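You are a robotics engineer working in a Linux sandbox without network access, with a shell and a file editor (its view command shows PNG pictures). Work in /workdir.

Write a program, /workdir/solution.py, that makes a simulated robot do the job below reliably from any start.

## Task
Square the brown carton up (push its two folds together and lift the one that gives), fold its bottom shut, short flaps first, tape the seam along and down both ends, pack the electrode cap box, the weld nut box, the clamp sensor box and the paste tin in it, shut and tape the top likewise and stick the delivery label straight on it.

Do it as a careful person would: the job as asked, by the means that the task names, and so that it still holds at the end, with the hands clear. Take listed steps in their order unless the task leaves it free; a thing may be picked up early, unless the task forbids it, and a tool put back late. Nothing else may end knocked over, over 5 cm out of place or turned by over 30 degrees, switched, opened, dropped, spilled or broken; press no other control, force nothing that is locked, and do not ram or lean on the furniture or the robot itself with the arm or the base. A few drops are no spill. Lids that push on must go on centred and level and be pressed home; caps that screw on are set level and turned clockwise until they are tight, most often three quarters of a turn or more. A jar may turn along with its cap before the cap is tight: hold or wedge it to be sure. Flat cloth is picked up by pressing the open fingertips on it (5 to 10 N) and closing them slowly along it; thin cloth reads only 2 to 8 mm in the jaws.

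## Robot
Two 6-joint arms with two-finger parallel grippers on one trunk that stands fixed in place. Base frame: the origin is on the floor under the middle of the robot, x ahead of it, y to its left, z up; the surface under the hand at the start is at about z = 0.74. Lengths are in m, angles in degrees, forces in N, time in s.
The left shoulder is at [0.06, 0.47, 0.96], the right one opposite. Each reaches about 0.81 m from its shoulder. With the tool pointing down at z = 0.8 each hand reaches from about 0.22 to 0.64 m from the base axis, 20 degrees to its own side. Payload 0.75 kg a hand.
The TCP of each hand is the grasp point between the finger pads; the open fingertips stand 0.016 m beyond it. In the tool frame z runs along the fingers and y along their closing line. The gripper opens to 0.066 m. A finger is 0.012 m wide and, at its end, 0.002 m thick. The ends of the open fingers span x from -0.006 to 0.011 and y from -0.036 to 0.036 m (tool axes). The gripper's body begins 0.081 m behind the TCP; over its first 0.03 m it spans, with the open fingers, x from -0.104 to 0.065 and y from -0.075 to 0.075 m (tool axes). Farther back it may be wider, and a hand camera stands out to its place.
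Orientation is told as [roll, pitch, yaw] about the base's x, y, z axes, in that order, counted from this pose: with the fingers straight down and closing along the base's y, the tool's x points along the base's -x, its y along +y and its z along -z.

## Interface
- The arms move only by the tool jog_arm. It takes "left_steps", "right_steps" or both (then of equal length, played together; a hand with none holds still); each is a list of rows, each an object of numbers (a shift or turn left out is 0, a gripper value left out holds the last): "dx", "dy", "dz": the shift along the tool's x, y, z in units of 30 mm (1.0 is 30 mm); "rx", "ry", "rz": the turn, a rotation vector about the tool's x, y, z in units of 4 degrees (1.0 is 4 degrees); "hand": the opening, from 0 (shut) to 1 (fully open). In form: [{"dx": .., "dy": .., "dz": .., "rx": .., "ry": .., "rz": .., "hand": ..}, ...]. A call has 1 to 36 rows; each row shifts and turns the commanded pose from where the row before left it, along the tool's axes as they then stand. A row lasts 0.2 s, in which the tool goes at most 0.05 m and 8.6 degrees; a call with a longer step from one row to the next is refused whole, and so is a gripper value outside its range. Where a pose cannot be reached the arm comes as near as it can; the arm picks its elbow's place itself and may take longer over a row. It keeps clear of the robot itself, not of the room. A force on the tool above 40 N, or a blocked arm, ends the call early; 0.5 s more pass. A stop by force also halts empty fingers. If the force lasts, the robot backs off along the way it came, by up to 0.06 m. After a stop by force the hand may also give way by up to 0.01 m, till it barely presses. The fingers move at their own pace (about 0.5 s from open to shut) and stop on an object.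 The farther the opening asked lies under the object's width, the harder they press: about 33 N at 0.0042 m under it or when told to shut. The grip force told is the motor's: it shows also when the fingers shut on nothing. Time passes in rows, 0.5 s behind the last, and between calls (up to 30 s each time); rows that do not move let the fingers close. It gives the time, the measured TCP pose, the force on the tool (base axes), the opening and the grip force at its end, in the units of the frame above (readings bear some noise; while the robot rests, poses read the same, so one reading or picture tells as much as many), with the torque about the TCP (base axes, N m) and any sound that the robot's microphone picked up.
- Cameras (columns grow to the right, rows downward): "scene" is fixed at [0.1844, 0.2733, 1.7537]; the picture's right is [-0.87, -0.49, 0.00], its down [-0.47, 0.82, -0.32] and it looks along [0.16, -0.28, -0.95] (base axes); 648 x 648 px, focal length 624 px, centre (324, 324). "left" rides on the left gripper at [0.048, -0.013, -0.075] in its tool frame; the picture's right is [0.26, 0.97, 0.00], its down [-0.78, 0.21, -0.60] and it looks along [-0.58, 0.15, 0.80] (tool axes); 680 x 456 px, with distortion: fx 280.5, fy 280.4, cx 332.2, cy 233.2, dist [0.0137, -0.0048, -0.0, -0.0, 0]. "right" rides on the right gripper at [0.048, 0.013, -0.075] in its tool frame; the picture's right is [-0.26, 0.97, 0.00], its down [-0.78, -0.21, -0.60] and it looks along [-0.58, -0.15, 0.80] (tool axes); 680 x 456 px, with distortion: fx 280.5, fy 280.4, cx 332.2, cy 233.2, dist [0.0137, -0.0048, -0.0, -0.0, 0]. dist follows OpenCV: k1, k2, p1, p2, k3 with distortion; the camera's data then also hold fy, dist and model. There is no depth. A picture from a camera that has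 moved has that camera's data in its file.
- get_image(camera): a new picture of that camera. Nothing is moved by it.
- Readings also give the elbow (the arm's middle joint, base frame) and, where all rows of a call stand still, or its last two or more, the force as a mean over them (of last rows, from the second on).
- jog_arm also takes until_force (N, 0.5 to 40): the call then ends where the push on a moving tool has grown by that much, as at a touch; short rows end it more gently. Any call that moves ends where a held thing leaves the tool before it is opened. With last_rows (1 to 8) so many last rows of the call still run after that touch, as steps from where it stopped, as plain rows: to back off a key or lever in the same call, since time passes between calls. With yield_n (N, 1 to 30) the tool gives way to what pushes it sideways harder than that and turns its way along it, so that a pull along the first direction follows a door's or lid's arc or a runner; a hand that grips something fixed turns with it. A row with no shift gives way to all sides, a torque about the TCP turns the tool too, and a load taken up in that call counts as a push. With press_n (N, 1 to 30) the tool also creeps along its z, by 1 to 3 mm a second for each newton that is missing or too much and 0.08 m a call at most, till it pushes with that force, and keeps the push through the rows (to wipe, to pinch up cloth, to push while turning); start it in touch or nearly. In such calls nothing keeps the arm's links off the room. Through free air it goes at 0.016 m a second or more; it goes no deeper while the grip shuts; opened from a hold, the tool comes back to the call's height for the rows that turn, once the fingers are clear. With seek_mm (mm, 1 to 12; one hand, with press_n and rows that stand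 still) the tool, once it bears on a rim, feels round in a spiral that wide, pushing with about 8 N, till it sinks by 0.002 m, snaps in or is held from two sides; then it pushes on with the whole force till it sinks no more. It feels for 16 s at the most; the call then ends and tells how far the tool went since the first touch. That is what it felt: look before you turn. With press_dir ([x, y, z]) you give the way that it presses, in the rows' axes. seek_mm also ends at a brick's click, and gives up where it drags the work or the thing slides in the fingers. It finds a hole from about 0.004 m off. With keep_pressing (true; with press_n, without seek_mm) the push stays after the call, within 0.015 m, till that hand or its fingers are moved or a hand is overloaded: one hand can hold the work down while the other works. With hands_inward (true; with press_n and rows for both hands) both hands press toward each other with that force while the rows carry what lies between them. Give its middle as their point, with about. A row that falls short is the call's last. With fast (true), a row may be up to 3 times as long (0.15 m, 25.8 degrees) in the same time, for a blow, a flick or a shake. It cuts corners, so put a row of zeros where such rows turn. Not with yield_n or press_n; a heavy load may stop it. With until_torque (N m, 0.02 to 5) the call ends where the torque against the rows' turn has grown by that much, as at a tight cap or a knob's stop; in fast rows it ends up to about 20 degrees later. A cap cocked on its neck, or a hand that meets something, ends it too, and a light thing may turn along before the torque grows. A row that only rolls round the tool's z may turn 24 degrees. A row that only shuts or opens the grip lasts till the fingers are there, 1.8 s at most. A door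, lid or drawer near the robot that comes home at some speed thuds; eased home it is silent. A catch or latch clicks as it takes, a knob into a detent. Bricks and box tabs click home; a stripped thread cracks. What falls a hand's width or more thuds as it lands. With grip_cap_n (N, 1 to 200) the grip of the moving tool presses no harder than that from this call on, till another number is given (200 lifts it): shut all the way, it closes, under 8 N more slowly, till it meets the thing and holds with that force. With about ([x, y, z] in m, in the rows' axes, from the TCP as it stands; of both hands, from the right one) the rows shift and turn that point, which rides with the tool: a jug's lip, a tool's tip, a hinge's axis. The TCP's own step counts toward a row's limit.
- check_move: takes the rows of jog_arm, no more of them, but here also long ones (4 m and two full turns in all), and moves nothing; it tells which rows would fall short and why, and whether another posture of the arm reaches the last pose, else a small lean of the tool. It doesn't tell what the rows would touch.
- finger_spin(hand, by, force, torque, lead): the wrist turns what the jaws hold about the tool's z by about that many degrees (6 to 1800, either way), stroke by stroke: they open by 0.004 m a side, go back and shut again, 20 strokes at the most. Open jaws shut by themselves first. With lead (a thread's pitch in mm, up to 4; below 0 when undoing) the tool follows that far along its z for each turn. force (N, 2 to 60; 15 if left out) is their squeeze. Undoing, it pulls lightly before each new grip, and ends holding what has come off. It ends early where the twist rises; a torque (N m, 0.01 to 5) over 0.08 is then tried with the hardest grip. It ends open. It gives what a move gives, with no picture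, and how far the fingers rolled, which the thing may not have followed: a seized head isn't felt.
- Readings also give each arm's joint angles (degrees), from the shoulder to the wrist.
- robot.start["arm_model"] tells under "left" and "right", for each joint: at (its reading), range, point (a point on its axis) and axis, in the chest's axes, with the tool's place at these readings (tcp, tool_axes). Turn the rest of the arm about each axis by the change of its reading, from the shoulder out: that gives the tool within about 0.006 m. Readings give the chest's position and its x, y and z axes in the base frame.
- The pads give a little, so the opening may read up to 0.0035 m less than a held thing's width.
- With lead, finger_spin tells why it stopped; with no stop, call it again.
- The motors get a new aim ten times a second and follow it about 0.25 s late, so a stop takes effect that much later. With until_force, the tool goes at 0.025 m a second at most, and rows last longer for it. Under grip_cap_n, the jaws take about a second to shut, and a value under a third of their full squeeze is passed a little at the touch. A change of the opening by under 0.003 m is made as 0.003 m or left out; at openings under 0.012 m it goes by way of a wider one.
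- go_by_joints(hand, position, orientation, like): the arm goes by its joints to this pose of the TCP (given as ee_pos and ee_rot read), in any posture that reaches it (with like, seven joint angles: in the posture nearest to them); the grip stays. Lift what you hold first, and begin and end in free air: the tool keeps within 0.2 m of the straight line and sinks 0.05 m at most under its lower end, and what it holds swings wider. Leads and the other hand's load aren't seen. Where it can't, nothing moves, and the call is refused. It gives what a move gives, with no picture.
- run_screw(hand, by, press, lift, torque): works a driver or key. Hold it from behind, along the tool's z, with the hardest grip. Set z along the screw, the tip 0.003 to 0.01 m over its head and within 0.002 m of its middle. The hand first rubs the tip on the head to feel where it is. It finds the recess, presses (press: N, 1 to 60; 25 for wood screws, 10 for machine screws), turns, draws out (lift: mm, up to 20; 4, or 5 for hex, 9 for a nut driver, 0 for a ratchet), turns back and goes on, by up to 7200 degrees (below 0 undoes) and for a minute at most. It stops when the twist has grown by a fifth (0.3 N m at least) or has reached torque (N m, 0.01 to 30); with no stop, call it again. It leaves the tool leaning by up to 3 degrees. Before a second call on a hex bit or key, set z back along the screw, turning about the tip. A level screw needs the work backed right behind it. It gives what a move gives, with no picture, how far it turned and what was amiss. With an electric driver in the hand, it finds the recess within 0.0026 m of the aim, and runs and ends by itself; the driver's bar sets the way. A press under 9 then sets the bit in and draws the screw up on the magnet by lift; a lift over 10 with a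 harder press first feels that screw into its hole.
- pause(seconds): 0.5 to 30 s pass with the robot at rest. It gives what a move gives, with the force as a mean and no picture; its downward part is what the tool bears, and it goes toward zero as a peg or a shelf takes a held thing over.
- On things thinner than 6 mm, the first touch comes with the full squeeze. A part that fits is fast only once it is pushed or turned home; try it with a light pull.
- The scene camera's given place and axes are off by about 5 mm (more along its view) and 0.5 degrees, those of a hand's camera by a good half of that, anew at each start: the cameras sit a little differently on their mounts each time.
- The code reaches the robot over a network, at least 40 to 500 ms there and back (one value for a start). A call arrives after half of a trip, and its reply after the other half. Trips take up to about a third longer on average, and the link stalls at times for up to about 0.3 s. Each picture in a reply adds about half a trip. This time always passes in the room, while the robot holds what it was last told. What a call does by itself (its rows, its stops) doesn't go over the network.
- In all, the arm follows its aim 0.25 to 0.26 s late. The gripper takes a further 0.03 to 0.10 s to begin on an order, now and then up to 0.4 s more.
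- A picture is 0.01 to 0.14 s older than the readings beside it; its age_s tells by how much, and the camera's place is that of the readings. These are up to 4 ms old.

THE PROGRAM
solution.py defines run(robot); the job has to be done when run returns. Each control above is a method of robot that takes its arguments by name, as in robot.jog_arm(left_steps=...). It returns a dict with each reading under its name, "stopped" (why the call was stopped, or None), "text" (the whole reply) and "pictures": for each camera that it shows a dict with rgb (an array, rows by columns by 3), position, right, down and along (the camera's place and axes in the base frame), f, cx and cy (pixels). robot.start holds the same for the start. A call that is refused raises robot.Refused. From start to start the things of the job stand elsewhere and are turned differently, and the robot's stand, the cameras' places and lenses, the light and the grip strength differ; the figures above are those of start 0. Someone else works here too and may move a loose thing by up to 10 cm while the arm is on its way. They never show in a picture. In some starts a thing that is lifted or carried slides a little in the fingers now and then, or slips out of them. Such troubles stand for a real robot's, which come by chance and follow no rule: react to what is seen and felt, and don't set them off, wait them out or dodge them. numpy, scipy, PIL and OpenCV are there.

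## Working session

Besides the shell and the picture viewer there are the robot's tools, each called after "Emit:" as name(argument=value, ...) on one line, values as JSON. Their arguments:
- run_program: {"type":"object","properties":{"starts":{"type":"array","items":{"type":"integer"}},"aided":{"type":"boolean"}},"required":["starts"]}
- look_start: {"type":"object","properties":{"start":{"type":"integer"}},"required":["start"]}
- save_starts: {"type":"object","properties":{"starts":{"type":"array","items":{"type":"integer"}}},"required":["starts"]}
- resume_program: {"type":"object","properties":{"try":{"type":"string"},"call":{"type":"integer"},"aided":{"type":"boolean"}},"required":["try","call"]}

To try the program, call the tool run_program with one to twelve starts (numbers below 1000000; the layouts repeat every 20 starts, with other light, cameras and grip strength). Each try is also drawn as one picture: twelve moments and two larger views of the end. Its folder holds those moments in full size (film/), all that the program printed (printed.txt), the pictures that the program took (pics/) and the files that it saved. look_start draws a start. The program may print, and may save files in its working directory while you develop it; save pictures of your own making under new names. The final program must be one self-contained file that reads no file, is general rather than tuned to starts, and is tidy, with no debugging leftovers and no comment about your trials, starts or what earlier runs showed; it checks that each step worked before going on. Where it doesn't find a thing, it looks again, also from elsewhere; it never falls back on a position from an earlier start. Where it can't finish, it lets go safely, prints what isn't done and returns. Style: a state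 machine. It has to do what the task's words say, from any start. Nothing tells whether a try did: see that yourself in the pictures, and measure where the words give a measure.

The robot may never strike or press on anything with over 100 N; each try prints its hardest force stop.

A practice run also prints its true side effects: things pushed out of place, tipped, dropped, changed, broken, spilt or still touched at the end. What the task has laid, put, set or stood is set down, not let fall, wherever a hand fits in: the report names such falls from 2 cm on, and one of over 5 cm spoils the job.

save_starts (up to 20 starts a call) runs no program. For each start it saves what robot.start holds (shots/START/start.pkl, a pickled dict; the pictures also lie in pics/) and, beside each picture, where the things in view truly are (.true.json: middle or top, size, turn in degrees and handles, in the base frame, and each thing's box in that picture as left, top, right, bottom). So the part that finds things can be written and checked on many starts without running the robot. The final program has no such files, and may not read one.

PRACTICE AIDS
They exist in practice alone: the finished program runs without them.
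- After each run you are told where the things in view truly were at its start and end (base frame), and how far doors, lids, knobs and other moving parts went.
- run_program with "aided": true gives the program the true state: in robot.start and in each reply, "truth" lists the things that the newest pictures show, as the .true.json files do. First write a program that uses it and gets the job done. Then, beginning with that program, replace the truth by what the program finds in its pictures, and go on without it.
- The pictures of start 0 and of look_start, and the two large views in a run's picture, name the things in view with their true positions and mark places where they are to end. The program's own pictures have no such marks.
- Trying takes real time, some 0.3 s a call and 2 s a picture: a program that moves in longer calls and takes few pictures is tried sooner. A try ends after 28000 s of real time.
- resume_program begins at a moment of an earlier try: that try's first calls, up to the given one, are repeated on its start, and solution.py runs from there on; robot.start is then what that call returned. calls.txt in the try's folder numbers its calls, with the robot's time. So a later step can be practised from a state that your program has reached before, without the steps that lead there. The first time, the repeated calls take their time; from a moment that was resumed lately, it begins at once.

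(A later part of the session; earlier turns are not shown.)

View /workdir/v/a.png

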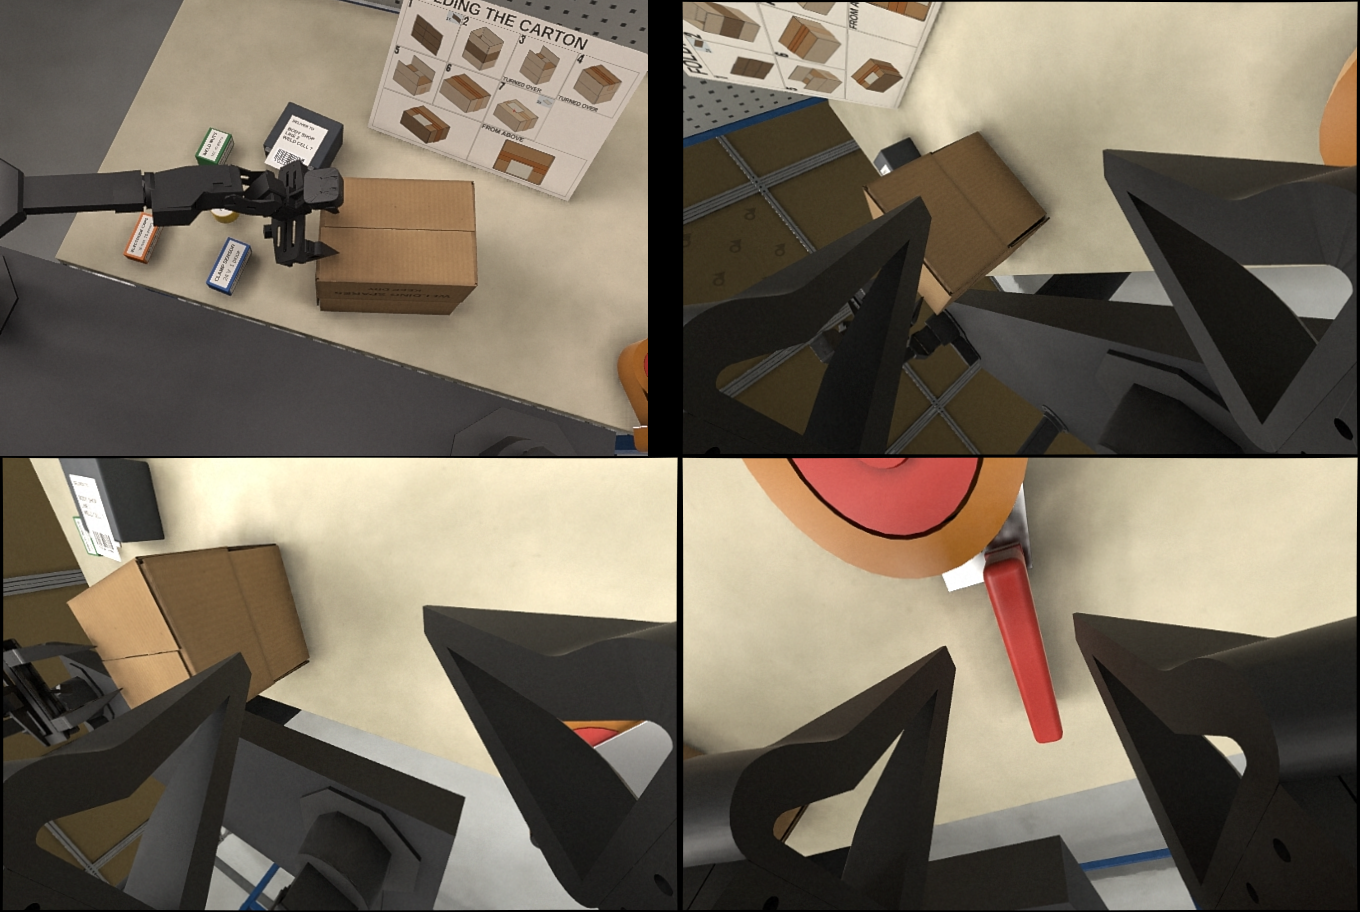

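```bash
cd /workdir; wc -l src/*.py; cat src/70_job.py
```

```text
   136 src/10_math.py
   160 src/15_solids.py
    72 src/16_things.py
   453 src/20_arms.py
   146 src/30_views.py
   224 src/40_fit.py
   234 src/50_ways.py
   202 src/60_bench.py
   160 src/65_hands.py
   749 src/70_job.py
  2536 total


# ---------------------------------------------------------------- the job

SURVEY = np.array([[56, 26, 78, -25, 60, 126], [44, 22, 81, -11, 56, -91], [73, 31, 92, -69, 67, -109], [66, -30, 118, -33, 70, -22],
                   [-36, 7, 134, 63, 90, -38], [-23, 12, 101, 63, 96, 27], [-27, -15, 150, 82, 60, 138]], float)
UNSEEN = [span((0.1, 0.8), (-0.8, 0.8), (TABLE, 0.83)), span((0.5, 0.85), (-0.7, 0.7), (TABLE, 0.88)),
          span((0.58, 0.85), (-0.7, 0.7), (TABLE, 1.03)), BACK_WALL]
WORK_SPOTS = {False: [vec(x, y, yaw) for x in (0.375, 0.355) for yaw in (13, 16) for y in (-0.195, -0.175, -0.16, -0.21)],
              True: [vec(x, y, yaw) for x in (0.39, 0.375, 0.36) for yaw in (19, 22, 16) for y in (-0.195, -0.18, -0.165, -0.21)]}
FOLDING_DRIFT = {False: vec(-0.015, -0.005, 0), True: vec(-0.01, -0.002, -4)}
BACK_FLAP_SLANTS = (20, 10, 30)
FAR_LEANS = {(72, 0): 1, (70, 10): 1, (66, 7): 0.35, (60, 0): 0.2, (53, 0): 0.1}
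RETRIES = 5
TAKE_UP = {"square": "clear", "fold_long": "fold_short", "fetch_gun": "check_tape", "seat_gun": "check_tape", "tape": "check_tape",
           "return_gun": "check_tape", "lay_label": "press_label"}
GUN_ASIDE = gun_resting((0.34, -0.66, 0))
ASIDE = sorted(((x, y) for x in np.arange(0.24, 0.5, 0.04) for y in np.arange(0.08, 0.5, 0.04)), key=lambda place: norm(place - vec(0.26, 0.1)))
BETWEEN_HANDS = sorted(((x, y) for x in np.arange(0.22, 0.37, 0.015) for y in np.arange(0, 0.1, 0.015)), key=lambda place: norm(place - vec(0.25, 0.04)))
UPRIGHT = [(0, 0)]
SLANTED = [(0, 0), (20, 0), (-20, 0), (40, 0), (-40, 0), (0, 15), (0, -15), (25, 15), (-25, 15), (25, -15), (-25, -15), (55, 0), (-55, 0)]


def held_gun(grip, droops=()):
    """The tape gun as a load, with the room that it takes if its head sinks in the fingers by these angles."""
    parts = [part.moved(grip @ Pose(R=turn(-droop * Y)) @ grip.inverse()) for droop in (0, *droops) for part in GUN_PARTS]
    return Load("tape gun", grip, 0.02, parts, GUN_MASS, GUN_CENTRE, ROLLER)


def held_item(item, grip):
    return Load(item, grip, item.size[1], [item.solid(Pose())], 0.1)


def held_label(grip):
    return Load("label", grip, 0, [span((LABEL_PINCH[0], LABEL_SIZE[0] / 2), (-0.038, 0.038), (-0.01, 0))])


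class Job(Hands):
    """The state machine: each state looks, acts, and names the state that checks its work and goes on."""

    def __init__(self, robot):
        super().__init__(robot)
        self.to_do = ["square the carton up", "shut and tape the bottom", *(f"pack the {item}" for item in self.bench.items),
                      "shut and tape the top", "stick the label on straight"]
        self.failures, self.failed_state, self.shifted = Counter(), None, Counter()
        self.holding = self.pressing = self.gun_home = None
        self.spots, self.fallen, self.rise, self.label_along = {}, [], 0.0065, 0

    # ------------------------------------------------------------ getting ready

    def survey(self):
        """Look over the bench with both hands, calibrate arms and cameras, and find all things."""
        arms, bench, views = self.arms, self.bench, []
        arms.travel("left", PARK, UNSEEN)
        aside = vec(5, -3, 0, 0, -4, 25) * (0, 1, -1)[self.failures["survey"] % 3]
        for side in ("right", "left"):
            for q in SURVEY + aside:
                arms.travel(side, q, UNSEEN, margin=0.04)
                views.insert(0, bench.picture(side))
            arms.travel(side, PARK, UNSEEN)
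        views.insert(0, bench.picture("scene"))
        spots = bench.calibrate(views)
        found = {"table": bench.find_table(views), "leaflet": bench.find_leaflet(spots), "carton": bench.find_flat_carton(views),
                 "tape gun": bench.find_gun(views), "label": bench.find_label(views),
                 **{item.name: bench.find_item(item, views) for item in bench.items}}
        for name in found:
            if not found[name]:
                raise Failed(f"the {name} is not to be seen")
        return "clear"

    def clear(self):
        """Move aside any item that lies where the carton or the hands have to go."""
        bench = self.bench
        for sealed in {False, True} - set(self.spots):
            self.spots[sealed] = self.choose_spot(sealed)
        needed = [span((-0.125, 0.3), (-0.16, 0.175), (0, 0.3)).moved(level((x, y, TABLE), yaw)) for x, y, yaw in self.spots.values()]
        if bench.carton.lying:
            ajar = bench.carton.opened(bench.carton.underside(), max(bench.carton.spread, 15))
            ways = self.opening_ways("items", "gun", carton=ajar) + self.opening_ways("items", "gun")
            squared = bench.carton.opened(ways[0].choice[0], 90)
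            swept = bench.carton.solids() + [solid for way in ways for q in way.path or () for solid in self.arms[way.side].solids(q, 0)]
            slide = Pose(bench.carton.way_out())
            needed += swept + [solid.moved(slide) for solid in swept if slide.p.any()]
            needed += bench.carton.opened(ways[0].choice[0], 135).solids()
            with_gun = self.opening_ways("items"), self.opening_ways("items", carton=ajar), self.standing_ways(squared, "items")
            if not self.gun_home and min(right.merit for _, right in with_gun) < 0.4:
                self.take_gun()
                self.put_gun(GUN_ASIDE + min(0, bench.carton.place[1] + 0.24) * Y)
        needed = Crowd(needed)
        for item in sorted(self.loose_items(), key=lambda item: -item.pose.p[1]):
            if needed.distance(item.solid().skin(0.015)) < 0.01 and self.shifted[item] < 3:
                self.shifted[item] += 1
                places = [place for place in ASIDE if needed.distance(drum((*place, TABLE + 0.02), 0.055, 0.04)) > 0.014]
                self.move_item(item, left=self.free_places(item, places), right=self.free_places(item, BETWEEN_HANDS))
                return "clear"
        return "square" if bench.carton.lying else "fold_short"

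    def choose_spot(self, sealed):
        """The place for the carton, on its top or on its bottom, at which both hands and what they hold reach all of it best."""
        fixed = self.bench.things("carton", "items", "gun")

        def merits(spot):
            standing, shut = Carton(spot, sealed=sealed), Carton(spot + FOLDING_DRIFT[sealed], sealed=sealed, flaps=[90] * 4)
            yield Crowd(fixed).distance(np.vstack(standing.pieces())) / 0.04
            yield least_merit(self.taping_ways(shut, GUN_GRIP, fixed))
            yield least_merit(self.short_flap_ways(standing, fixed))
            yield self.choose("right", lambda slant: back_flap_way(standing, slant), BACK_FLAP_SLANTS, fixed).merit
            if sealed:
                yield least_merit(self.turning_ways(Carton(self.spots[False], flaps=[90] * 4), standing, "items", "gun"))
                yield least_merit(self.label_ways(shut, "items"))

        best = (-np.inf, WORK_SPOTS[sealed][0])
        for spot in WORK_SPOTS[sealed]:
            worst = 1
            for merit in merits(spot):
                worst = min(worst, merit)
                if worst <= best[0]:
                    break
            best = max(best, (worst, spot), key=lambda option: option[0])
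            if best[0] > 0.4:
                break
        return best[1]

    def loose_items(self):
        return [item for item in self.bench.items if item.pose]

    # ------------------------------------------------------------ the carton

    def look_at_carton(self):
        self.look_round("carton", self.bench.find_carton, self.bench.carton.middle.p, "left", "right")
        return self.bench.carton

    def approach_carton(self, plan):
        bench = self.bench
        find = bench.find_flat_carton if bench.carton.spread == FLAT else bench.find_carton
        return self.approach("carton", find, lambda: bench.carton.middle, plan)

    def opening_ways(self, *without, carton=None):
        carton, things = carton or self.bench.carton, self.bench.things("carton", *without)
        x, y, yaw = place_of(carton.underside())
        goals = [level((np.clip(x, 0.34, far), np.clip(y - 0.03, -0.24, aside), TABLE), np.clip(yaw, -5, 12))
                 for aside in (-0.19, -0.21, -0.17) for far in (0.38, 0.35)]

        def right_way(choice):
            return opening_way("right", carton, *choice, rise=self.rise) + ([] if carton.is_flat() else creasing_way(*choice))

        def ways(goal):
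            places = (-0.01, -0.03, 0.015)
            left = [(goal, slant, along, lean) for lean in (40, 33) for slant in (0, 15, 30, -15) for along in places]
            right = [(goal, slant, along) for slant in (0, 15, 30, 40) for along in places]
            return [self.choose("left", lambda choice: opening_way("left", carton, *choice), left, things, good=0.6),
                    self.choose("right", right_way, right, things)]

        return first_good(map(ways, goals[:1] if carton.is_flat() else goals), least_merit, 0.6)

    def feel_table(self, way):
        """Lower a hand from just over the table till it is held up; gives its way, shifted to the height felt."""
        arm = self.arms[way.side]
        start = arm.goal
        if not self.arms.sink(way.side, 0.012, 0.002):
            raise Failed(f"the {way.side} hand does not meet the table")
        return way.moved(Pose(((arm.pose.p - start.p)[2] + SKIMMING) * Z))

    def square(self):
        """Open the carton into a tube and crease it so that it stays square. A flat one is first only eased open."""
        arms, bench = self.arms, self.bench

        def slack():
            return norm(arms.left.pose(FINGERTIP) - arms.right.pose(FINGERTIP)) - norm(arms.left.goal(FINGERTIP) - arms.right.goal(FINGERTIP))

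        left, right = self.approach_carton(self.opening_ways)
        flat, first_opening = bench.carton, len(left.stages) > 4
        self.follow(left, right)
        left, right = self.feel_table(left), self.feel_table(right) if first_opening else right
        if first_opening and flat.way_out().any():
            bench.expect(flat.changed(place=flat.place + flat.way_out()), flat)
            arms.follow(**{way.side: sliding_keys(way.stages[0], flat.way_out()) for way in (left, right)})
            return "clear"
        back_down = {way.side: way.stages[0][::-1] for way in (left, right)}
        goal = flat.underside() if first_opening else left.choice[0]
        bench.expect(flat.opened(goal, 15 if first_opening else 90), flat, flat.opened(goal, 40))
        self.follow(left, right)
        squeezed = slack()
        self.follow(left, right)
        print('   slack %.1f'%(1000*(slack()-squeezed)))
        if slack() < squeezed - 0.008:
            self.rise -= 0.0011
        if slack() > squeezed + 0.007:
            self.rise += 0.0008
            arms.follow(**back_down)
            bench.expect(flat.opened(flat.underside(), FLAT), flat.opened(flat.underside(), 15))
            raise Failed("the fold does not give")
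        self.follow(left, right)
        if first_opening:
            arms.wait(8)
            self.follow(left, right)
            self.look_at_carton()
            if bench.carton.is_flat():
                raise Failed("the carton has fallen flat again")
            return "square"
        bench.expect(bench.carton, bench.carton.opened(bench.carton.underside(), 62), flat)
        self.follow(right)
        self.shift("left", vec(0, 0.03, 0.004))
        self.shift("left", vec(-0.02, 0.08, 0.1))
        self.follow(right)
        arms.wait(20)
        self.follow(right)
        return "stand"

    def carrying_ways(self, start, end, roll, contacts, *without):
        """Both hands' ways to carry the carton, rolling it by so much, till it stands as `end` does."""
        def ways(contact):
            spins = {"left": (70, 40, 0, 110, 180), "right": (-90, -80, -70, 90) if roll == 90 else (roll, 0)}
            return [self.choose(side, lambda spin: carrying_way(side, start.middle, end.middle, vec(*contact), roll, spin),
                                spins[side], self.bench.things("carton", *without)) for side in SIDES]

        return first_good(map(ways, contacts), least_merit, 0.6)

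    def standing_ways(self, carton, *without):
        return self.carrying_ways(carton, Carton(self.spots[False]), 90, [(-0.02, 0, 0.025), (-0.02, 0, 0.04), (0, 0, 0.025)], *without)

    def carry(self, plan, end):
        both = self.approach_carton(plan)
        self.bench.expect(end, self.bench.carton)
        self.follow(*both)

    def stand(self):
        """Stand the squared carton on its top flaps, so that its bottom is up."""
        carton = self.look_at_carton()
        if not carton.lying:
            return "fold_short"
        if abs(carton.spread - 90) > 9:
            return self.note_failure("square", "the carton has sprung back")
        self.tick("square the carton up")
        self.carry(lambda: self.standing_ways(self.bench.carton), Carton(self.spots[False], spread=carton.spread))
        return "fold_short"

    def turning_ways(self, start, end, *without):
        return self.carrying_ways(start, end, -180, [(0, 0, -0.015), (0, 0, -0.03), (0, 0, 0)], *without)

    def keep_at_spot(self):
        """Carry the standing carton back to its spot if it has strayed from there."""
        carton = self.bench.carton
        end = carton.changed(place=self.spots[carton.sealed])
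        x, y, yaw = carton.place - end.place

        def plan():
            return self.carrying_ways(self.bench.carton, end, 0, [(0, 0, 0.025), (0, 0, 0.01)])

        if (np.hypot(x, y) > 0.03 or not -6 < yaw < 9) and least_merit(plan()) > 0.1:
            self.carry(plan, end)
            self.look_at_carton()

    def short_flap_ways(self, carton, things):
        return [self.choose(side, lambda bearing: short_flap_way(side, carton, SIDES[side] * bearing), (0, 5, 10, 15), things) for side in SIDES]

    def fold_short(self):
        """Fold both short flaps in and the front flap over them; the left hand stays there."""
        bench = self.bench
        if self.look_at_carton().lying:
            return "stand"
        self.keep_at_spot()
        self.holding, right = self.approach_carton(lambda: self.short_flap_ways(bench.carton, bench.things("carton")))
        bench.expect(bench.carton.changed(flaps=(73, 89, bench.carton.flaps[2], 92)), bench.carton)
        self.follow(self.holding, right)
        self.follow(right)
        self.look_round("carton", bench.find_carton, bench.carton.middle.p, "right")
        if not bench.carton.short_flaps_in() or bench.carton.flaps[0] < 45:
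            raise Failed("the short flaps have sprung up")
        return "fold_long"

    def fold_long(self):
        """Fold both long flaps down; the left hand stays on them."""
< truncated lines 286-443 >
...se(self.roll(way) @ along * along))
        self.roll(way)
        self.roll(way)
        self.shift("left", 0.04 * Z)
        return "return_gun"

    def return_gun(self):
        """Lay the gun aside while it is still needed, and back in its place after that."""
        self.put_gun(self.gun_home if self.bench.carton.sealed else GUN_ASIDE)
        return "check_tape"

    def check_tape(self):
        bench = self.bench
        carton = self.look_at_carton()
        if carton.flaps.min() < 80:
            return self.note_failure("fold_short", "the flaps have opened")
        for side, s in SIDES.items():
            self.watch(carton.pose(0, -s * HALF_LENGTH, 0.02), {side: carton.pose.R @ vec(0, -s * 0.2, 0.16)})
        bare = bench.untaped(bench.pictures("left", "right"))
        if bare:
            return self.note_failure("hold_shut", "there is no tape on the " + bare[0])
        self.tick("shut and tape the top" if carton.sealed else "shut and tape the bottom")
        return "peel_label" if carton.sealed else "turn_over"

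    def turn_over(self):
        """Turn the carton onto its taped bottom."""
        if (self.look_at_carton() if self.bench.doubts else self.bench.carton).sealed:
            return "pack"
        end = Carton(self.spots[True], spread=180 - self.bench.carton.spread, sealed=True)
        self.carry(lambda: self.turning_ways(self.bench.carton, end), end)
        return "pack"

    # ------------------------------------------------------------ the items

    def approach_item(self, item, plan):
        return self.approach(item.name, lambda views: self.bench.find_item(item, views), lambda: item.pose, plan)[0]

    def handling(self, side, item, tilts, onward):
        """The ways to take an item and to put it down, which `onward(side, load)` gives, for the grip that suits both."""
        things = self.bench.things(item)

        def ways(grip):
            taking = self.choose(side, lambda grip: lowering_way(item.pose @ grip, FULL_OPENING), [grip], things)
            return [taking, onward(side, held_item(item, grip)) if taking.merit > 0 else taking]

        grips = sorted(item.grips(tilts), key=lambda grip: sum(grip.gap(tried)[1] < 35 for tried in item.failed_grips))
        return first_good(map(ways, grips), least_merit, 0.5)

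    def take(self, item, plan):
        """Grip an item and lift it; gives the hand and its load."""
        way = self.approach_item(item, lambda: plan()[:1])
        arm = self.arms[way.side]
        item.failed_grips.append(way.choice)
        self.follow(way)
        self.arms.grip(way.side, 0)
        if abs(arm.width - item.size[1]) > 0.008:
            raise Failed(f"the {way.side} hand has missed the {item.name}")
        arm.load = held_item(item, way.choice)
        item.pose = None
        self.shift(way.side, 0.08 * Z)
        item.failed_grips.pop()
        return way.side, arm.load

    def put(self, way):
        """Set the item in the hand down at the end of the way, and leave it."""
        arm = self.arms[way.side]
        item, opening = arm.load.thing, min(arm.load.width + 0.012, FULL_OPENING)
        back = [Key(key.pose, opening, pace=0.012) for key in way.stages[0][-2::-1]]
        self.enter(way)
        self.arms.follow(**{way.side: way.stages[0][:-1]})
        self.arms.sink(way.side, LAST_STRETCH + 0.003, 0.003)
        self.arms.grip(way.side, opening)
        item.pose, arm.load = item.resting(place_of(arm.goal @ arm.load.grip.inverse())), NOTHING
        self.arms.follow(**{way.side: back})

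    def free_places(self, item, places, suits=lambda pose: True):
        """The item's poses at the first of the places that are free and suit."""
        crowd = Crowd(self.bench.things(item) + FURNITURE[1:])
        poses = (item.resting((*place, yaw)) for place in places for yaw in range(0, 180, 30))
        free = (pose for pose in poses for skin in [item.solid(pose).skin(0.02)] if self.bench.inset(skin) > 0.005 and crowd.distance(skin) > 0.025)
        return list(islice(filter(suits, free), 24))

    def setting(self, side, load, poses):
        flips = [pose @ level(0 * Z, flip) for pose in poses for flip in (0, 180)]
        return self.choose(side, lambda pose: lowering_way(pose @ load.grip, None), flips, self.bench.things(load.thing), holding=load)

    def move_item(self, item, **poses):
        """Move an item, with the left hand if it can, to one of the poses given for that hand."""
        def setting(side, load):
            return self.setting(side, load, poses[side])

        self.put(setting(*self.take(item, lambda: first_good((self.handling(side, item, SLANTED, setting) for side in SIDES), least_merit, 0.4))))

    def put_aside(self, side):
        """Set the item in a hand down on a free part of the table."""
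        load = self.arms[side].load
        self.put(self.setting(side, load, self.free_places(load.thing, ASIDE if side == "left" else BETWEEN_HANDS)))

    def packing(self, side, load):
        carton, item = self.bench.carton, load.thing
        choices = [(spin, lean) for lean in (5, 10, 0) for spin in np.arange(90, 450, 30 if item.round else 180)]
        return self.choose(side, lambda choice: packing_way(carton, item, load.grip, *choice), choices,
                           self.bench.things(item, "carton"), carton.changed(flaps=[-5] * 4).solids(), 0.5, load)

    def pack(self):
        """Put the next item into the carton; the left hand first brings it into the right one's reach if need be."""
        bench = self.bench
        for item in self.loose_items():
            if bench.carton.holds(item.pose.p) and not self.look_for(item):
                raise Failed(f"the {item} is not in the carton")
        if not self.loose_items():
            return "fold_short"
        if not self.look_at_carton().sealed:
            return self.note_failure("turn_over", "the carton is not on its bottom")
        self.keep_at_spot()
        item = min(self.loose_items(), key=lambda item: norm(item.pose.p - shoulder("right")))

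        def plan():
            return self.handling("right", item, UPRIGHT, self.packing)

        def suits(pose):
            return self.choose("right", lambda grip: lowering_way(pose @ grip, FULL_OPENING), item.grips(UPRIGHT), bench.things(item)).merit > 0.5

        if plan()[0].merit < 0.4:
            poses = self.free_places(item, BETWEEN_HANDS, suits)
            self.move_item(item, left=poses, right=poses)
        self.park("left")
        self.put(self.packing(*self.take(item, plan)))
        return "pack"

    def look_for(self, item):
        """Find an item that has left the hand; tells whether it lies in the carton, and ticks it off if so."""
        bench = self.bench
        if not bench.find_item(item, bench.pictures("right")):
            self.watch(item.pose.p, {"right": 0.33 * Z})
            if not bench.find_item(item, bench.pictures("right")):
                self.look_round(item.name, lambda views: bench.find_item(item, views), item.pose.p, "left", "right")
        if bench.carton.holds(item.pose.p):
            item.pose = None
            self.tick(f"pack the {item}")
        return item.pose is None

    # ------------------------------------------------------------ the label

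    def laying(self, carton, grip, *without, places=(0, 0.02, 0.04)):
        choices = [(along, pitch) for along in places for pitch in (30, 35, 40, 25)]
        return self.choose("left", lambda choice: laying_way(carton.label_place(choice[0]), grip, choice[1]), choices,
                           self.bench.things("carton", "label", *without), carton.solids(), 0.5, held_label(grip))

    def label_place(self):
        return self.bench.carton.label_place(self.label_along)

    def label_ways(self, carton, *without):
        """The left hand's ways to peel the label off and to lay it on, for the pinch that suits both."""
        bench = self.bench
        things = bench.things("carton", "label", *without) + carton.solids()

        def ways(grip):
            peeling = self.choose("left", lambda pitch: peeling_way(bench.label, grip, pitch), (28, 35), things, good=0.1)
            return [peeling, self.laying(carton, grip, *without, places=[0]) if peeling.merit > 0 else peeling]

        grips = [label_grip(skew, flip) for skew in (0, -15, 15, -30, 30, -45) for flip in (1, -1)]
        return first_good(map(ways, grips), least_merit, 0.5)

    def peel_label(self):
        """Peel the label off its feeder with the left hand."""
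        arms, bench = self.arms, self.bench
        way, = self.approach("label", bench.find_label, lambda: bench.label, lambda: self.label_ways(bench.carton)[:1])
        self.follow(way)
        arms.grip("left", 0)
        grip = tipped(bench.label, way.choice).inverse() @ arms.left.goal
        arms.left.load = held_label(grip)
        self.follow(way)
        return "lay_label"

    def dabbing(self, label, stations, opening):
        return self.choose("right", lambda choice: dabbing_way(label, stations, opening, *choice),
                           [(tilt, spin) for tilt in (0, 10, 20, 30) for spin in (0, 180)],
                           self.bench.things("carton") + self.arms.left.solids()[:4])

    def lay_label(self):
        """See how the label sits in the hand, lay it on the carton, and hold it down while the left hand lets go."""
        arms, bench = self.arms, self.bench
        self.enter(self.laying(bench.carton, arms.left.load.grip))
        self.watch(self.label_place().p, {"right": vec(0, -0.12, 0.2)})
        views = bench.pictures("right")
        grip = bench.find_label_grip(views, arms.left.load.grip)
        arms.left.load = held_label(grip) if grip else NOTHING
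        if not grip:
            return self.note_failure("peel_label", "the label is not in the hand")
        if not bench.find_carton(views):
            self.look_round("carton", bench.find_carton, bench.carton.middle.p, "right")
        laying = self.laying(bench.carton, grip)
        self.enter(laying)
        self.follow(laying)
        self.follow(laying)
        arms.left.load, bench.label, self.label_along = NOTHING, None, laying.choice[0]
        holding = self.dabbing(self.label_place(), (0.045, 0.02, -0.005), 0.04)
        arms.travel("right", holding.path[0], bench.things(), 0.04)
        for way in (holding, laying, holding):
            self.follow(way)
        return "press_label"

    def find_stuck_label(self):
        """The label's pose on the carton."""
        bench = self.bench
        for offset in (vec(0, -0.12, 0.2), vec(-0.1, -0.05, 0.25), vec(0.03, -0.2, 0.25)):
            self.watch(self.label_place().p, {"right": offset})
            views = bench.pictures("right")
            label = bench.find_carton(views) and bench.find_stuck_label(views, self.label_place())
            if label:
                return label
        raise Failed("the label is not to be seen on the carton")

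    def press_label(self):
        """Press the label on all over, and see that it is straight."""
        bench = self.bench
        self.park("left")
        label = self.find_stuck_label()
        for opening in (0, 0.056):
            way = self.dabbing(label, np.linspace(0.049, -0.049, 8), opening)
            self.enter(way)
            self.follow(way)
            self.follow(way)
        slant = wrap(place_of(self.find_stuck_label())[2] - place_of(self.label_place())[2], 180)
        print('   label slant', slant)
        if abs(slant) < 6:
            self.tick("stick the label on straight")
        return "tidy"

    def tidy(self):
        """See that the tape gun lies where it was."""
        bench = self.bench
        for _ in range(3 if self.gun_home else 0):
            self.look_round("tape gun", bench.find_gun, bench.gun(0.05, 0, 0), "right")
            distance, angle = bench.gun.gap(self.gun_home)
            if distance < 0.025 and angle < 15:
                return "withdraw"
            self.take_gun()
            self.put_gun(self.gun_home)
        return "withdraw"

    def withdraw(self):
        for side in SIDES:
            self.with_room(lambda: self.park(side))

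    # ------------------------------------------------------------ running

    def tick(self, step):
        if step in self.to_do:
            self.to_do.remove(step)
            self.failures.clear()

    def note_failure(self, state, reason):
        print(f"{state}: {reason}")
        self.failures[state] += 1
        self.failed_state = self.failed_state if state == "recover" else state
        return "recover" if self.failures[state] <= RETRIES else "give_up"

    def free_hands(self):
        """Find out what the hands still hold, and take them out of what they touch; a hand that holds the flaps shut stays."""
        arms = self.arms
        for side in SIDES:
            arm = arms[side]
            if arm.load is not NOTHING:
                with suppress(Failed):
                    arms.grip(side, 0)
                arms.wait(1.5)
            if arm.has_lost_load():
                self.bench.dropped(arm.load.thing, arm.pose @ arm.load.grip.inverse())
                self.fallen += [arm.load.thing] * isinstance(arm.load.thing, Item)
                arm.load = NOTHING
        for side in ("left", "right"):
            arm = arms[side]
            if arm.load is NOTHING and arm.opening in (0, None) and arm.width < 0.06:
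                arms.grip(side, arm.width + 0.01)
        if self.pressing:
            arms.follow(left=[self.pressing])
        self.back_off("right")
        if not self.pressing:
            self.back_off("left")

    def recover(self):
        """After a failure, get the hands free and name the state that takes the job up again."""
        self.free_hands()
        for side in SIDES:
            if isinstance(self.arms[side].load.thing, Item):
                self.put_aside(side)
        while self.fallen:
            self.look_for(self.fallen.pop())
        if self.arms.left.load.thing == "label":
            return "lay_label"
        if self.arms.right.load is not NOTHING:
            self.put_gun(GUN_ASIDE)
        return "fetch_gun" if self.pressing else TAKE_UP.get(self.failed_state, self.failed_state)

    def give_up(self):
        """Let go of all, put the tape gun back and take the hands away, as far as that can be done."""
        self.pressing = None
        for state in ("recover", "tidy", "free_hands", "withdraw"):
            try:
                self.step(state)
            except Failed as failure:
                print(f"{state}: {failure}")

    def step(self, state):
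        return getattr(self, state)()

    def run(self, state="survey"):
        while state:
            try:
                state = self.step(state)
            except Failed as failure:
                state = self.note_failure(state, failure)
        print("not done: " + ", ".join(self.to_do) if self.to_do else "done")


def run(robot):
    Job(robot).run()
```

```bash
cd /workdir; sed -n 284,445p src/70_job.py; cat src/16_things.py
```

```text
        bench.expect(bench.carton.changed(flaps=(43, 89, 74, 89)))
        self.follow(back)
        self.follow(self.holding)
        front = approach("left", front_flap_way, (42, 35, 50))
        bench.expect(*(bench.carton.changed(flaps=(front, 90, back, 90)) for front in (90, 43) for back in (90, 42)))
        for way in (front, back, front):
            self.follow(way)
        self.look_round("carton", bench.find_carton, bench.carton.middle.p, "right")
        if bench.carton.flaps.min() < 75:
            raise Failed("the long flaps are not shut")
        self.pressing = arms.left.key
        return "fetch_gun"

    def hold_shut(self):
        """Press on the long flaps again, which some tape keeps down already."""
        bench = self.bench
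        self.keep_at_spot()
        self.follow(*self.approach_carton(lambda: [self.choose("left", lambda tilt: holding_way(bench.carton, tilt), (42, 35, 50), bench.things("carton"))]))
        self.pressing = self.arms.left.key
        return "fetch_gun"

    # ------------------------------------------------------------ taping

    def gun_way(self, gun, opening, grips):
        """The right hand's way down to the gun, or down with it; the jaws may meet its handle somewhat askew."""
        def way(choice):
            grip, twist = choice
            return lowering_way(gun @ Pose(grip.p, turn(twist * Z) @ grip.R), opening, 0.08 if opening else 0.14)

        choices = [(grip, twist) for grip in grips for twist in (0, 5, -5, 10, -10, 15, -15, 20, -20)]
        return self.choose("right", way, choices, self.bench.things("gun"), good=0.35)

    def take_gun(self):
        arms, bench = self.arms, self.bench
        self.look_round("tape gun", bench.find_gun, bench.gun(0.05, 0, 0), "right")
        way, = self.approach("tape gun", bench.find_gun, lambda: bench.gun,
                             lambda: [self.gun_way(bench.gun, 0.046, (GUN_GRIP, GUN_GRIP_REVERSED))])
        self.follow(way)
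        arms.grip("right", 0)
        if not 0.014 < arms.right.width < 0.028:
            raise Failed("the right hand has missed the tape gun")
        self.gun_home, bench.gun, arms.right.load = self.gun_home or bench.gun, None, held_gun(way.choice[0], GUN_DROOPS)
        self.shift("right", 0.14 * Z)

    def put_gun(self, place):
        arms = self.arms
        grip = min((GUN_GRIP, GUN_GRIP_REVERSED), key=lambda grip: grip.gap(arms.right.load.grip)[1])
        arms.right.load = held_gun(grip, GUN_DROOPS)
        way = self.gun_way(place, None, [grip])
        self.enter(way)
        self.follow(way)
        arms.grip("right", 0.046)
        self.bench.gun, arms.right.load = arms.right.goal @ grip.inverse(), NOTHING
        self.shift("right", 0.08 * Z)

    def fetch_gun(self):
        """Take the tape gun; if it can only be had the wrong way round, lay it where it can be taken properly."""
        self.take_gun()
        if self.arms.right.load.grip is GUN_GRIP:
            return "seat_gun"
        self.put_gun(GUN_ASIDE)
        return "fetch_gun"

    def see_grip(self, views):
        """Find how the tape gun sits in the hand; gives the angle by which its head has sunk."""
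        grip = self.bench.find_grip(views, GUN_GRIP)
        if not grip:
            raise Failed("the tape gun is not to be seen in the hand")
        self.arms.right.load = held_gun(grip)
        return rotvec((GUN_GRIP.inverse() @ grip).R)[1]

    def seat_gun(self):
        """A weak grip lets the gun's head sink. Then hang it from the fingers and ease them, so that it swings back."""
        arms, bench = self.arms, self.bench
        self.enter(self.choose("right", lambda place: [[Key(gun_over(bench.carton, *place, 0) @ GUN_GRIP)]],
                               [(y, z) for y in (-0.2, -0.24, -0.16) for z in (0.1, 0.06, 0.14)], bench.things(), bend=-1))
        if self.see_grip(bench.pictures("right")) > 7:
            for force in (22, 12, 8):
                arms.grip("right", 0, force)
            for _ in range(3):
                droop = self.see_grip(bench.pictures("right"))
                if droop > 6:
                    arms.follow(right=[Key(arms.right.goal @ Pose(R=turn((3 - min(droop, 15)) * Y)))])
            arms.grip("right", 0)
        return "tape"

    def taping_ways(self, carton, grip, things):
        """The gun's whole way over the carton, and the left hand's way to hold the carton from the seam's middle on.

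        The less the gun leans at the left end, the more the push twists it in the fingers; that bounds each lean's merit.
        """
        gun = copy.copy(self.arms.right)
        gun.load = held_gun(grip)
        holds = [(across, bearing, tilt) for tilt in (74, 70) for across in (0.066, 0.072) for bearing in (-30, -34, -24, -37)]

        def ways(far):
            nears = [(lean, tip) for tip in (0, -10, 10) for lean in (-50, -58, -43)]
            taping = self.choose("right", lambda near: taping_way(carton, grip, *near, *far), nears, things, good=0.55, holding=gun.load)
            taping.merit = min(taping.merit, FAR_LEANS[far])
            if taping.merit < 0:
                return [taping, taping]
            swept = [solid for q in taping.path[len(filled_in(sum(taping.stages[:2], []))):] for solid in gun.solids(q, gun.load.width)]
            return [taping, self.choose("left", lambda hold: steadying_way(carton, *hold), holds, things + swept)]

        return first_good(map(ways, FAR_LEANS), least_merit, 0.3)

    def roll(self, way):
        """The gun's next stage; gives how far from its goal the roller has come to rest."""
        gun = self.arms.right
        self.follow(way)
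        miss = gun.pose(gun.load.point) - gun.goal(gun.load.point)
        if norm(miss) > 0.025:
            raise Failed("the tape gun has caught on the carton")
        return miss

    def tape(self):
        """Run a strip up the right end, along the seam and down the left end."""
        arms, bench = self.arms, self.bench
        things = bench.things("carton")

        def enter():
            ways = self.taping_ways(bench.carton, arms.right.load.grip, things)
            if least_merit(ways) < 0.05:
                if least_merit(self.taping_ways(bench.carton, GUN_GRIP, things)) < 0.05:
                    self.pressing = None
                raise Failed("the tape gun cannot reach round the carton")
            self.enter(ways[0])
            return ways

        enter()
        views = bench.pictures("left", "right")
        if not bench.find_carton(views) or bench.carton.flaps.min() < 75:
            self.pressing = None
            raise Failed("the flaps are no longer held shut")
        carton = bench.carton = bench.carton.changed(flaps=[90] * 4)
        self.see_grip(views)
        way, steady = enter()
        arms.sounds.clear()
        self.roll(way)
        if not arms.sounds["rip"]:
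            raise Failed("no tape comes off the roll")
        self.roll(way)
        self.pressing = None
        self.shift("left", vec(0, 0.01, 0.03))
        self.enter(steady)
        self.follow(steady)
        along = carton.pose.R[:, 1]
        way = way.moved(Pose(self.roll(way) @ along * along))
        self.roll(way)
        self.roll(way)
        self.shift("left", 0.04 * Z)
        return "return_gun"

    def return_gun(self):
        """Lay the gun aside while it is still needed, and back in its place after that."""
        self.put_gun(self.gun_home if self.bench.carton.sealed else GUN_ASIDE)
        return "check_tape"

    def check_tape(self):
        bench = self.bench
        carton = self.look_at_carton()
        if carton.flaps.min() < 80:


# ---------------------------------------------------------------- the other things' shapes

class Item:
    """A thing to pack. `pose` is that of its middle, with x along its length; None once it is packed."""

    def __init__(self, name, colour, size, slot):
        self.name, self.colour, self.size, self.slot = name, colour, vec(*size), vec(*slot)
        self.round = size[0] == size[1]
        self.pose, self.failed_grips = None, []

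    def __str__(self):
        return self.name

    def resting(self, place):
        return level((*place[:2], TABLE + self.size[2] / 2), place[2])

    def solid(self, pose=None):
        return Solid(pose or self.pose, self.size)

    def grips(self, tilts):
        """Poses of the tool, in the item's axes, that take it across its width."""
        point = (max(self.size[2] - 0.01, 0.024) - self.size[2] / 2) * Z
        return [Pose(point, turn(spin * Z) @ turn(pitch * Y) @ turn(roll * X) @ DOWN)
                for pitch, roll in tilts for spin in range(0, 360, 30 if self.round else 180)]

    def label(self, place):
        """The white label on its top."""
        top = self.resting(place) + Z * self.size[2] / 2
        return [drum(top.p, 0.0265, 0)[::2] if self.round else Solid(top, self.size * (0.9, 0.735, 0)).corners()]


def packing_list():
    """The items, each with its corner of the carton as signs of x and y."""
    return [Item("electrode cap box", "orange", (0.088, 0.04, 0.028), (1, -1)),
            Item("weld nut box", "green", (0.07, 0.048, 0.038), (1, 1)),
            Item("clamp sensor box", "blue", (0.095, 0.045, 0.034), (-1, 1)),
            Item("paste tin", "yellow", (0.056, 0.056, 0.037), (-1, -1))]


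# The tape gun's axes: x from the middle of its handle to its head, z up as it lies on its side.
GUN_PARTS = [span((-0.06, 0.08), (-0.014, 0.014), (-0.018, 0.018)), span((0.17, 0.246), (-0.045, 0.0), (-0.028, 0.028)),
             *(Solid(level((0.127, 0.026, 0), angle), (0.1, 0.041, 0.052)) for angle in (0, 45, 90, 135))]
GUN_MASS, GUN_CENTRE, GUN_DROOPS = 0.4, vec(0.113, 0.01, 0), (22, 43)
ROLLER, ROLLER_RADIUS = vec(0.233, -0.0314, 0), 0.012
GUN_GRIP, GUN_GRIP_REVERSED = (Pose((0.05, 0, 0.005), turn(yaw * Z) @ DOWN) for yaw in (180, 0))


def gun_resting(place):
    return level((*place[:2], TABLE + 0.029), place[2])


def gun_pieces(pose, whole_roll=False):
    """Its red handle and the red hub of its roll; or the whole roll, and its rear part for a camera that is too near to see all."""
    roll, hub = drum((0.127, 0.0265, 0), 0.0533, 0.048), drum((0.127, 0.0265, 0.027), 0.0363, 0)[::2]
    pieces = [span((-0.06, 0.0675), (-0.0102, 0.0102), (-0.015, 0.015)).corners(), span((0.055, 0.0675), (-0.0102, 0.0102), (-0.026, 0)).corners()]
    return [pose(piece) for piece in pieces + ([roll, roll[roll[:, 0] < 0.14]] if whole_roll else [hub])]


# The label's axes: x along it, from the end that hangs over the feeder's edge.
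LABEL_SIZE, FEEDER_HEIGHT = vec(0.114, 0.076, 0), 0.075
LABEL_PINCH = vec(-0.04, 0, 0)
FEEDER = span((-0.035, 0.087), (-0.061, 0.061), (-FEEDER_HEIGHT, 0))


def label_resting(place):
    return level((*place[:2], TABLE + FEEDER_HEIGHT), place[2])


LEAFLET_WIDTH, LEAFLET_HEIGHT, LEAFLET_LEAN = 0.42, 0.306, 30.0
BACK_WALL = span((0.76, 0.9), (-1, 1), (TABLE, 1.6))
```

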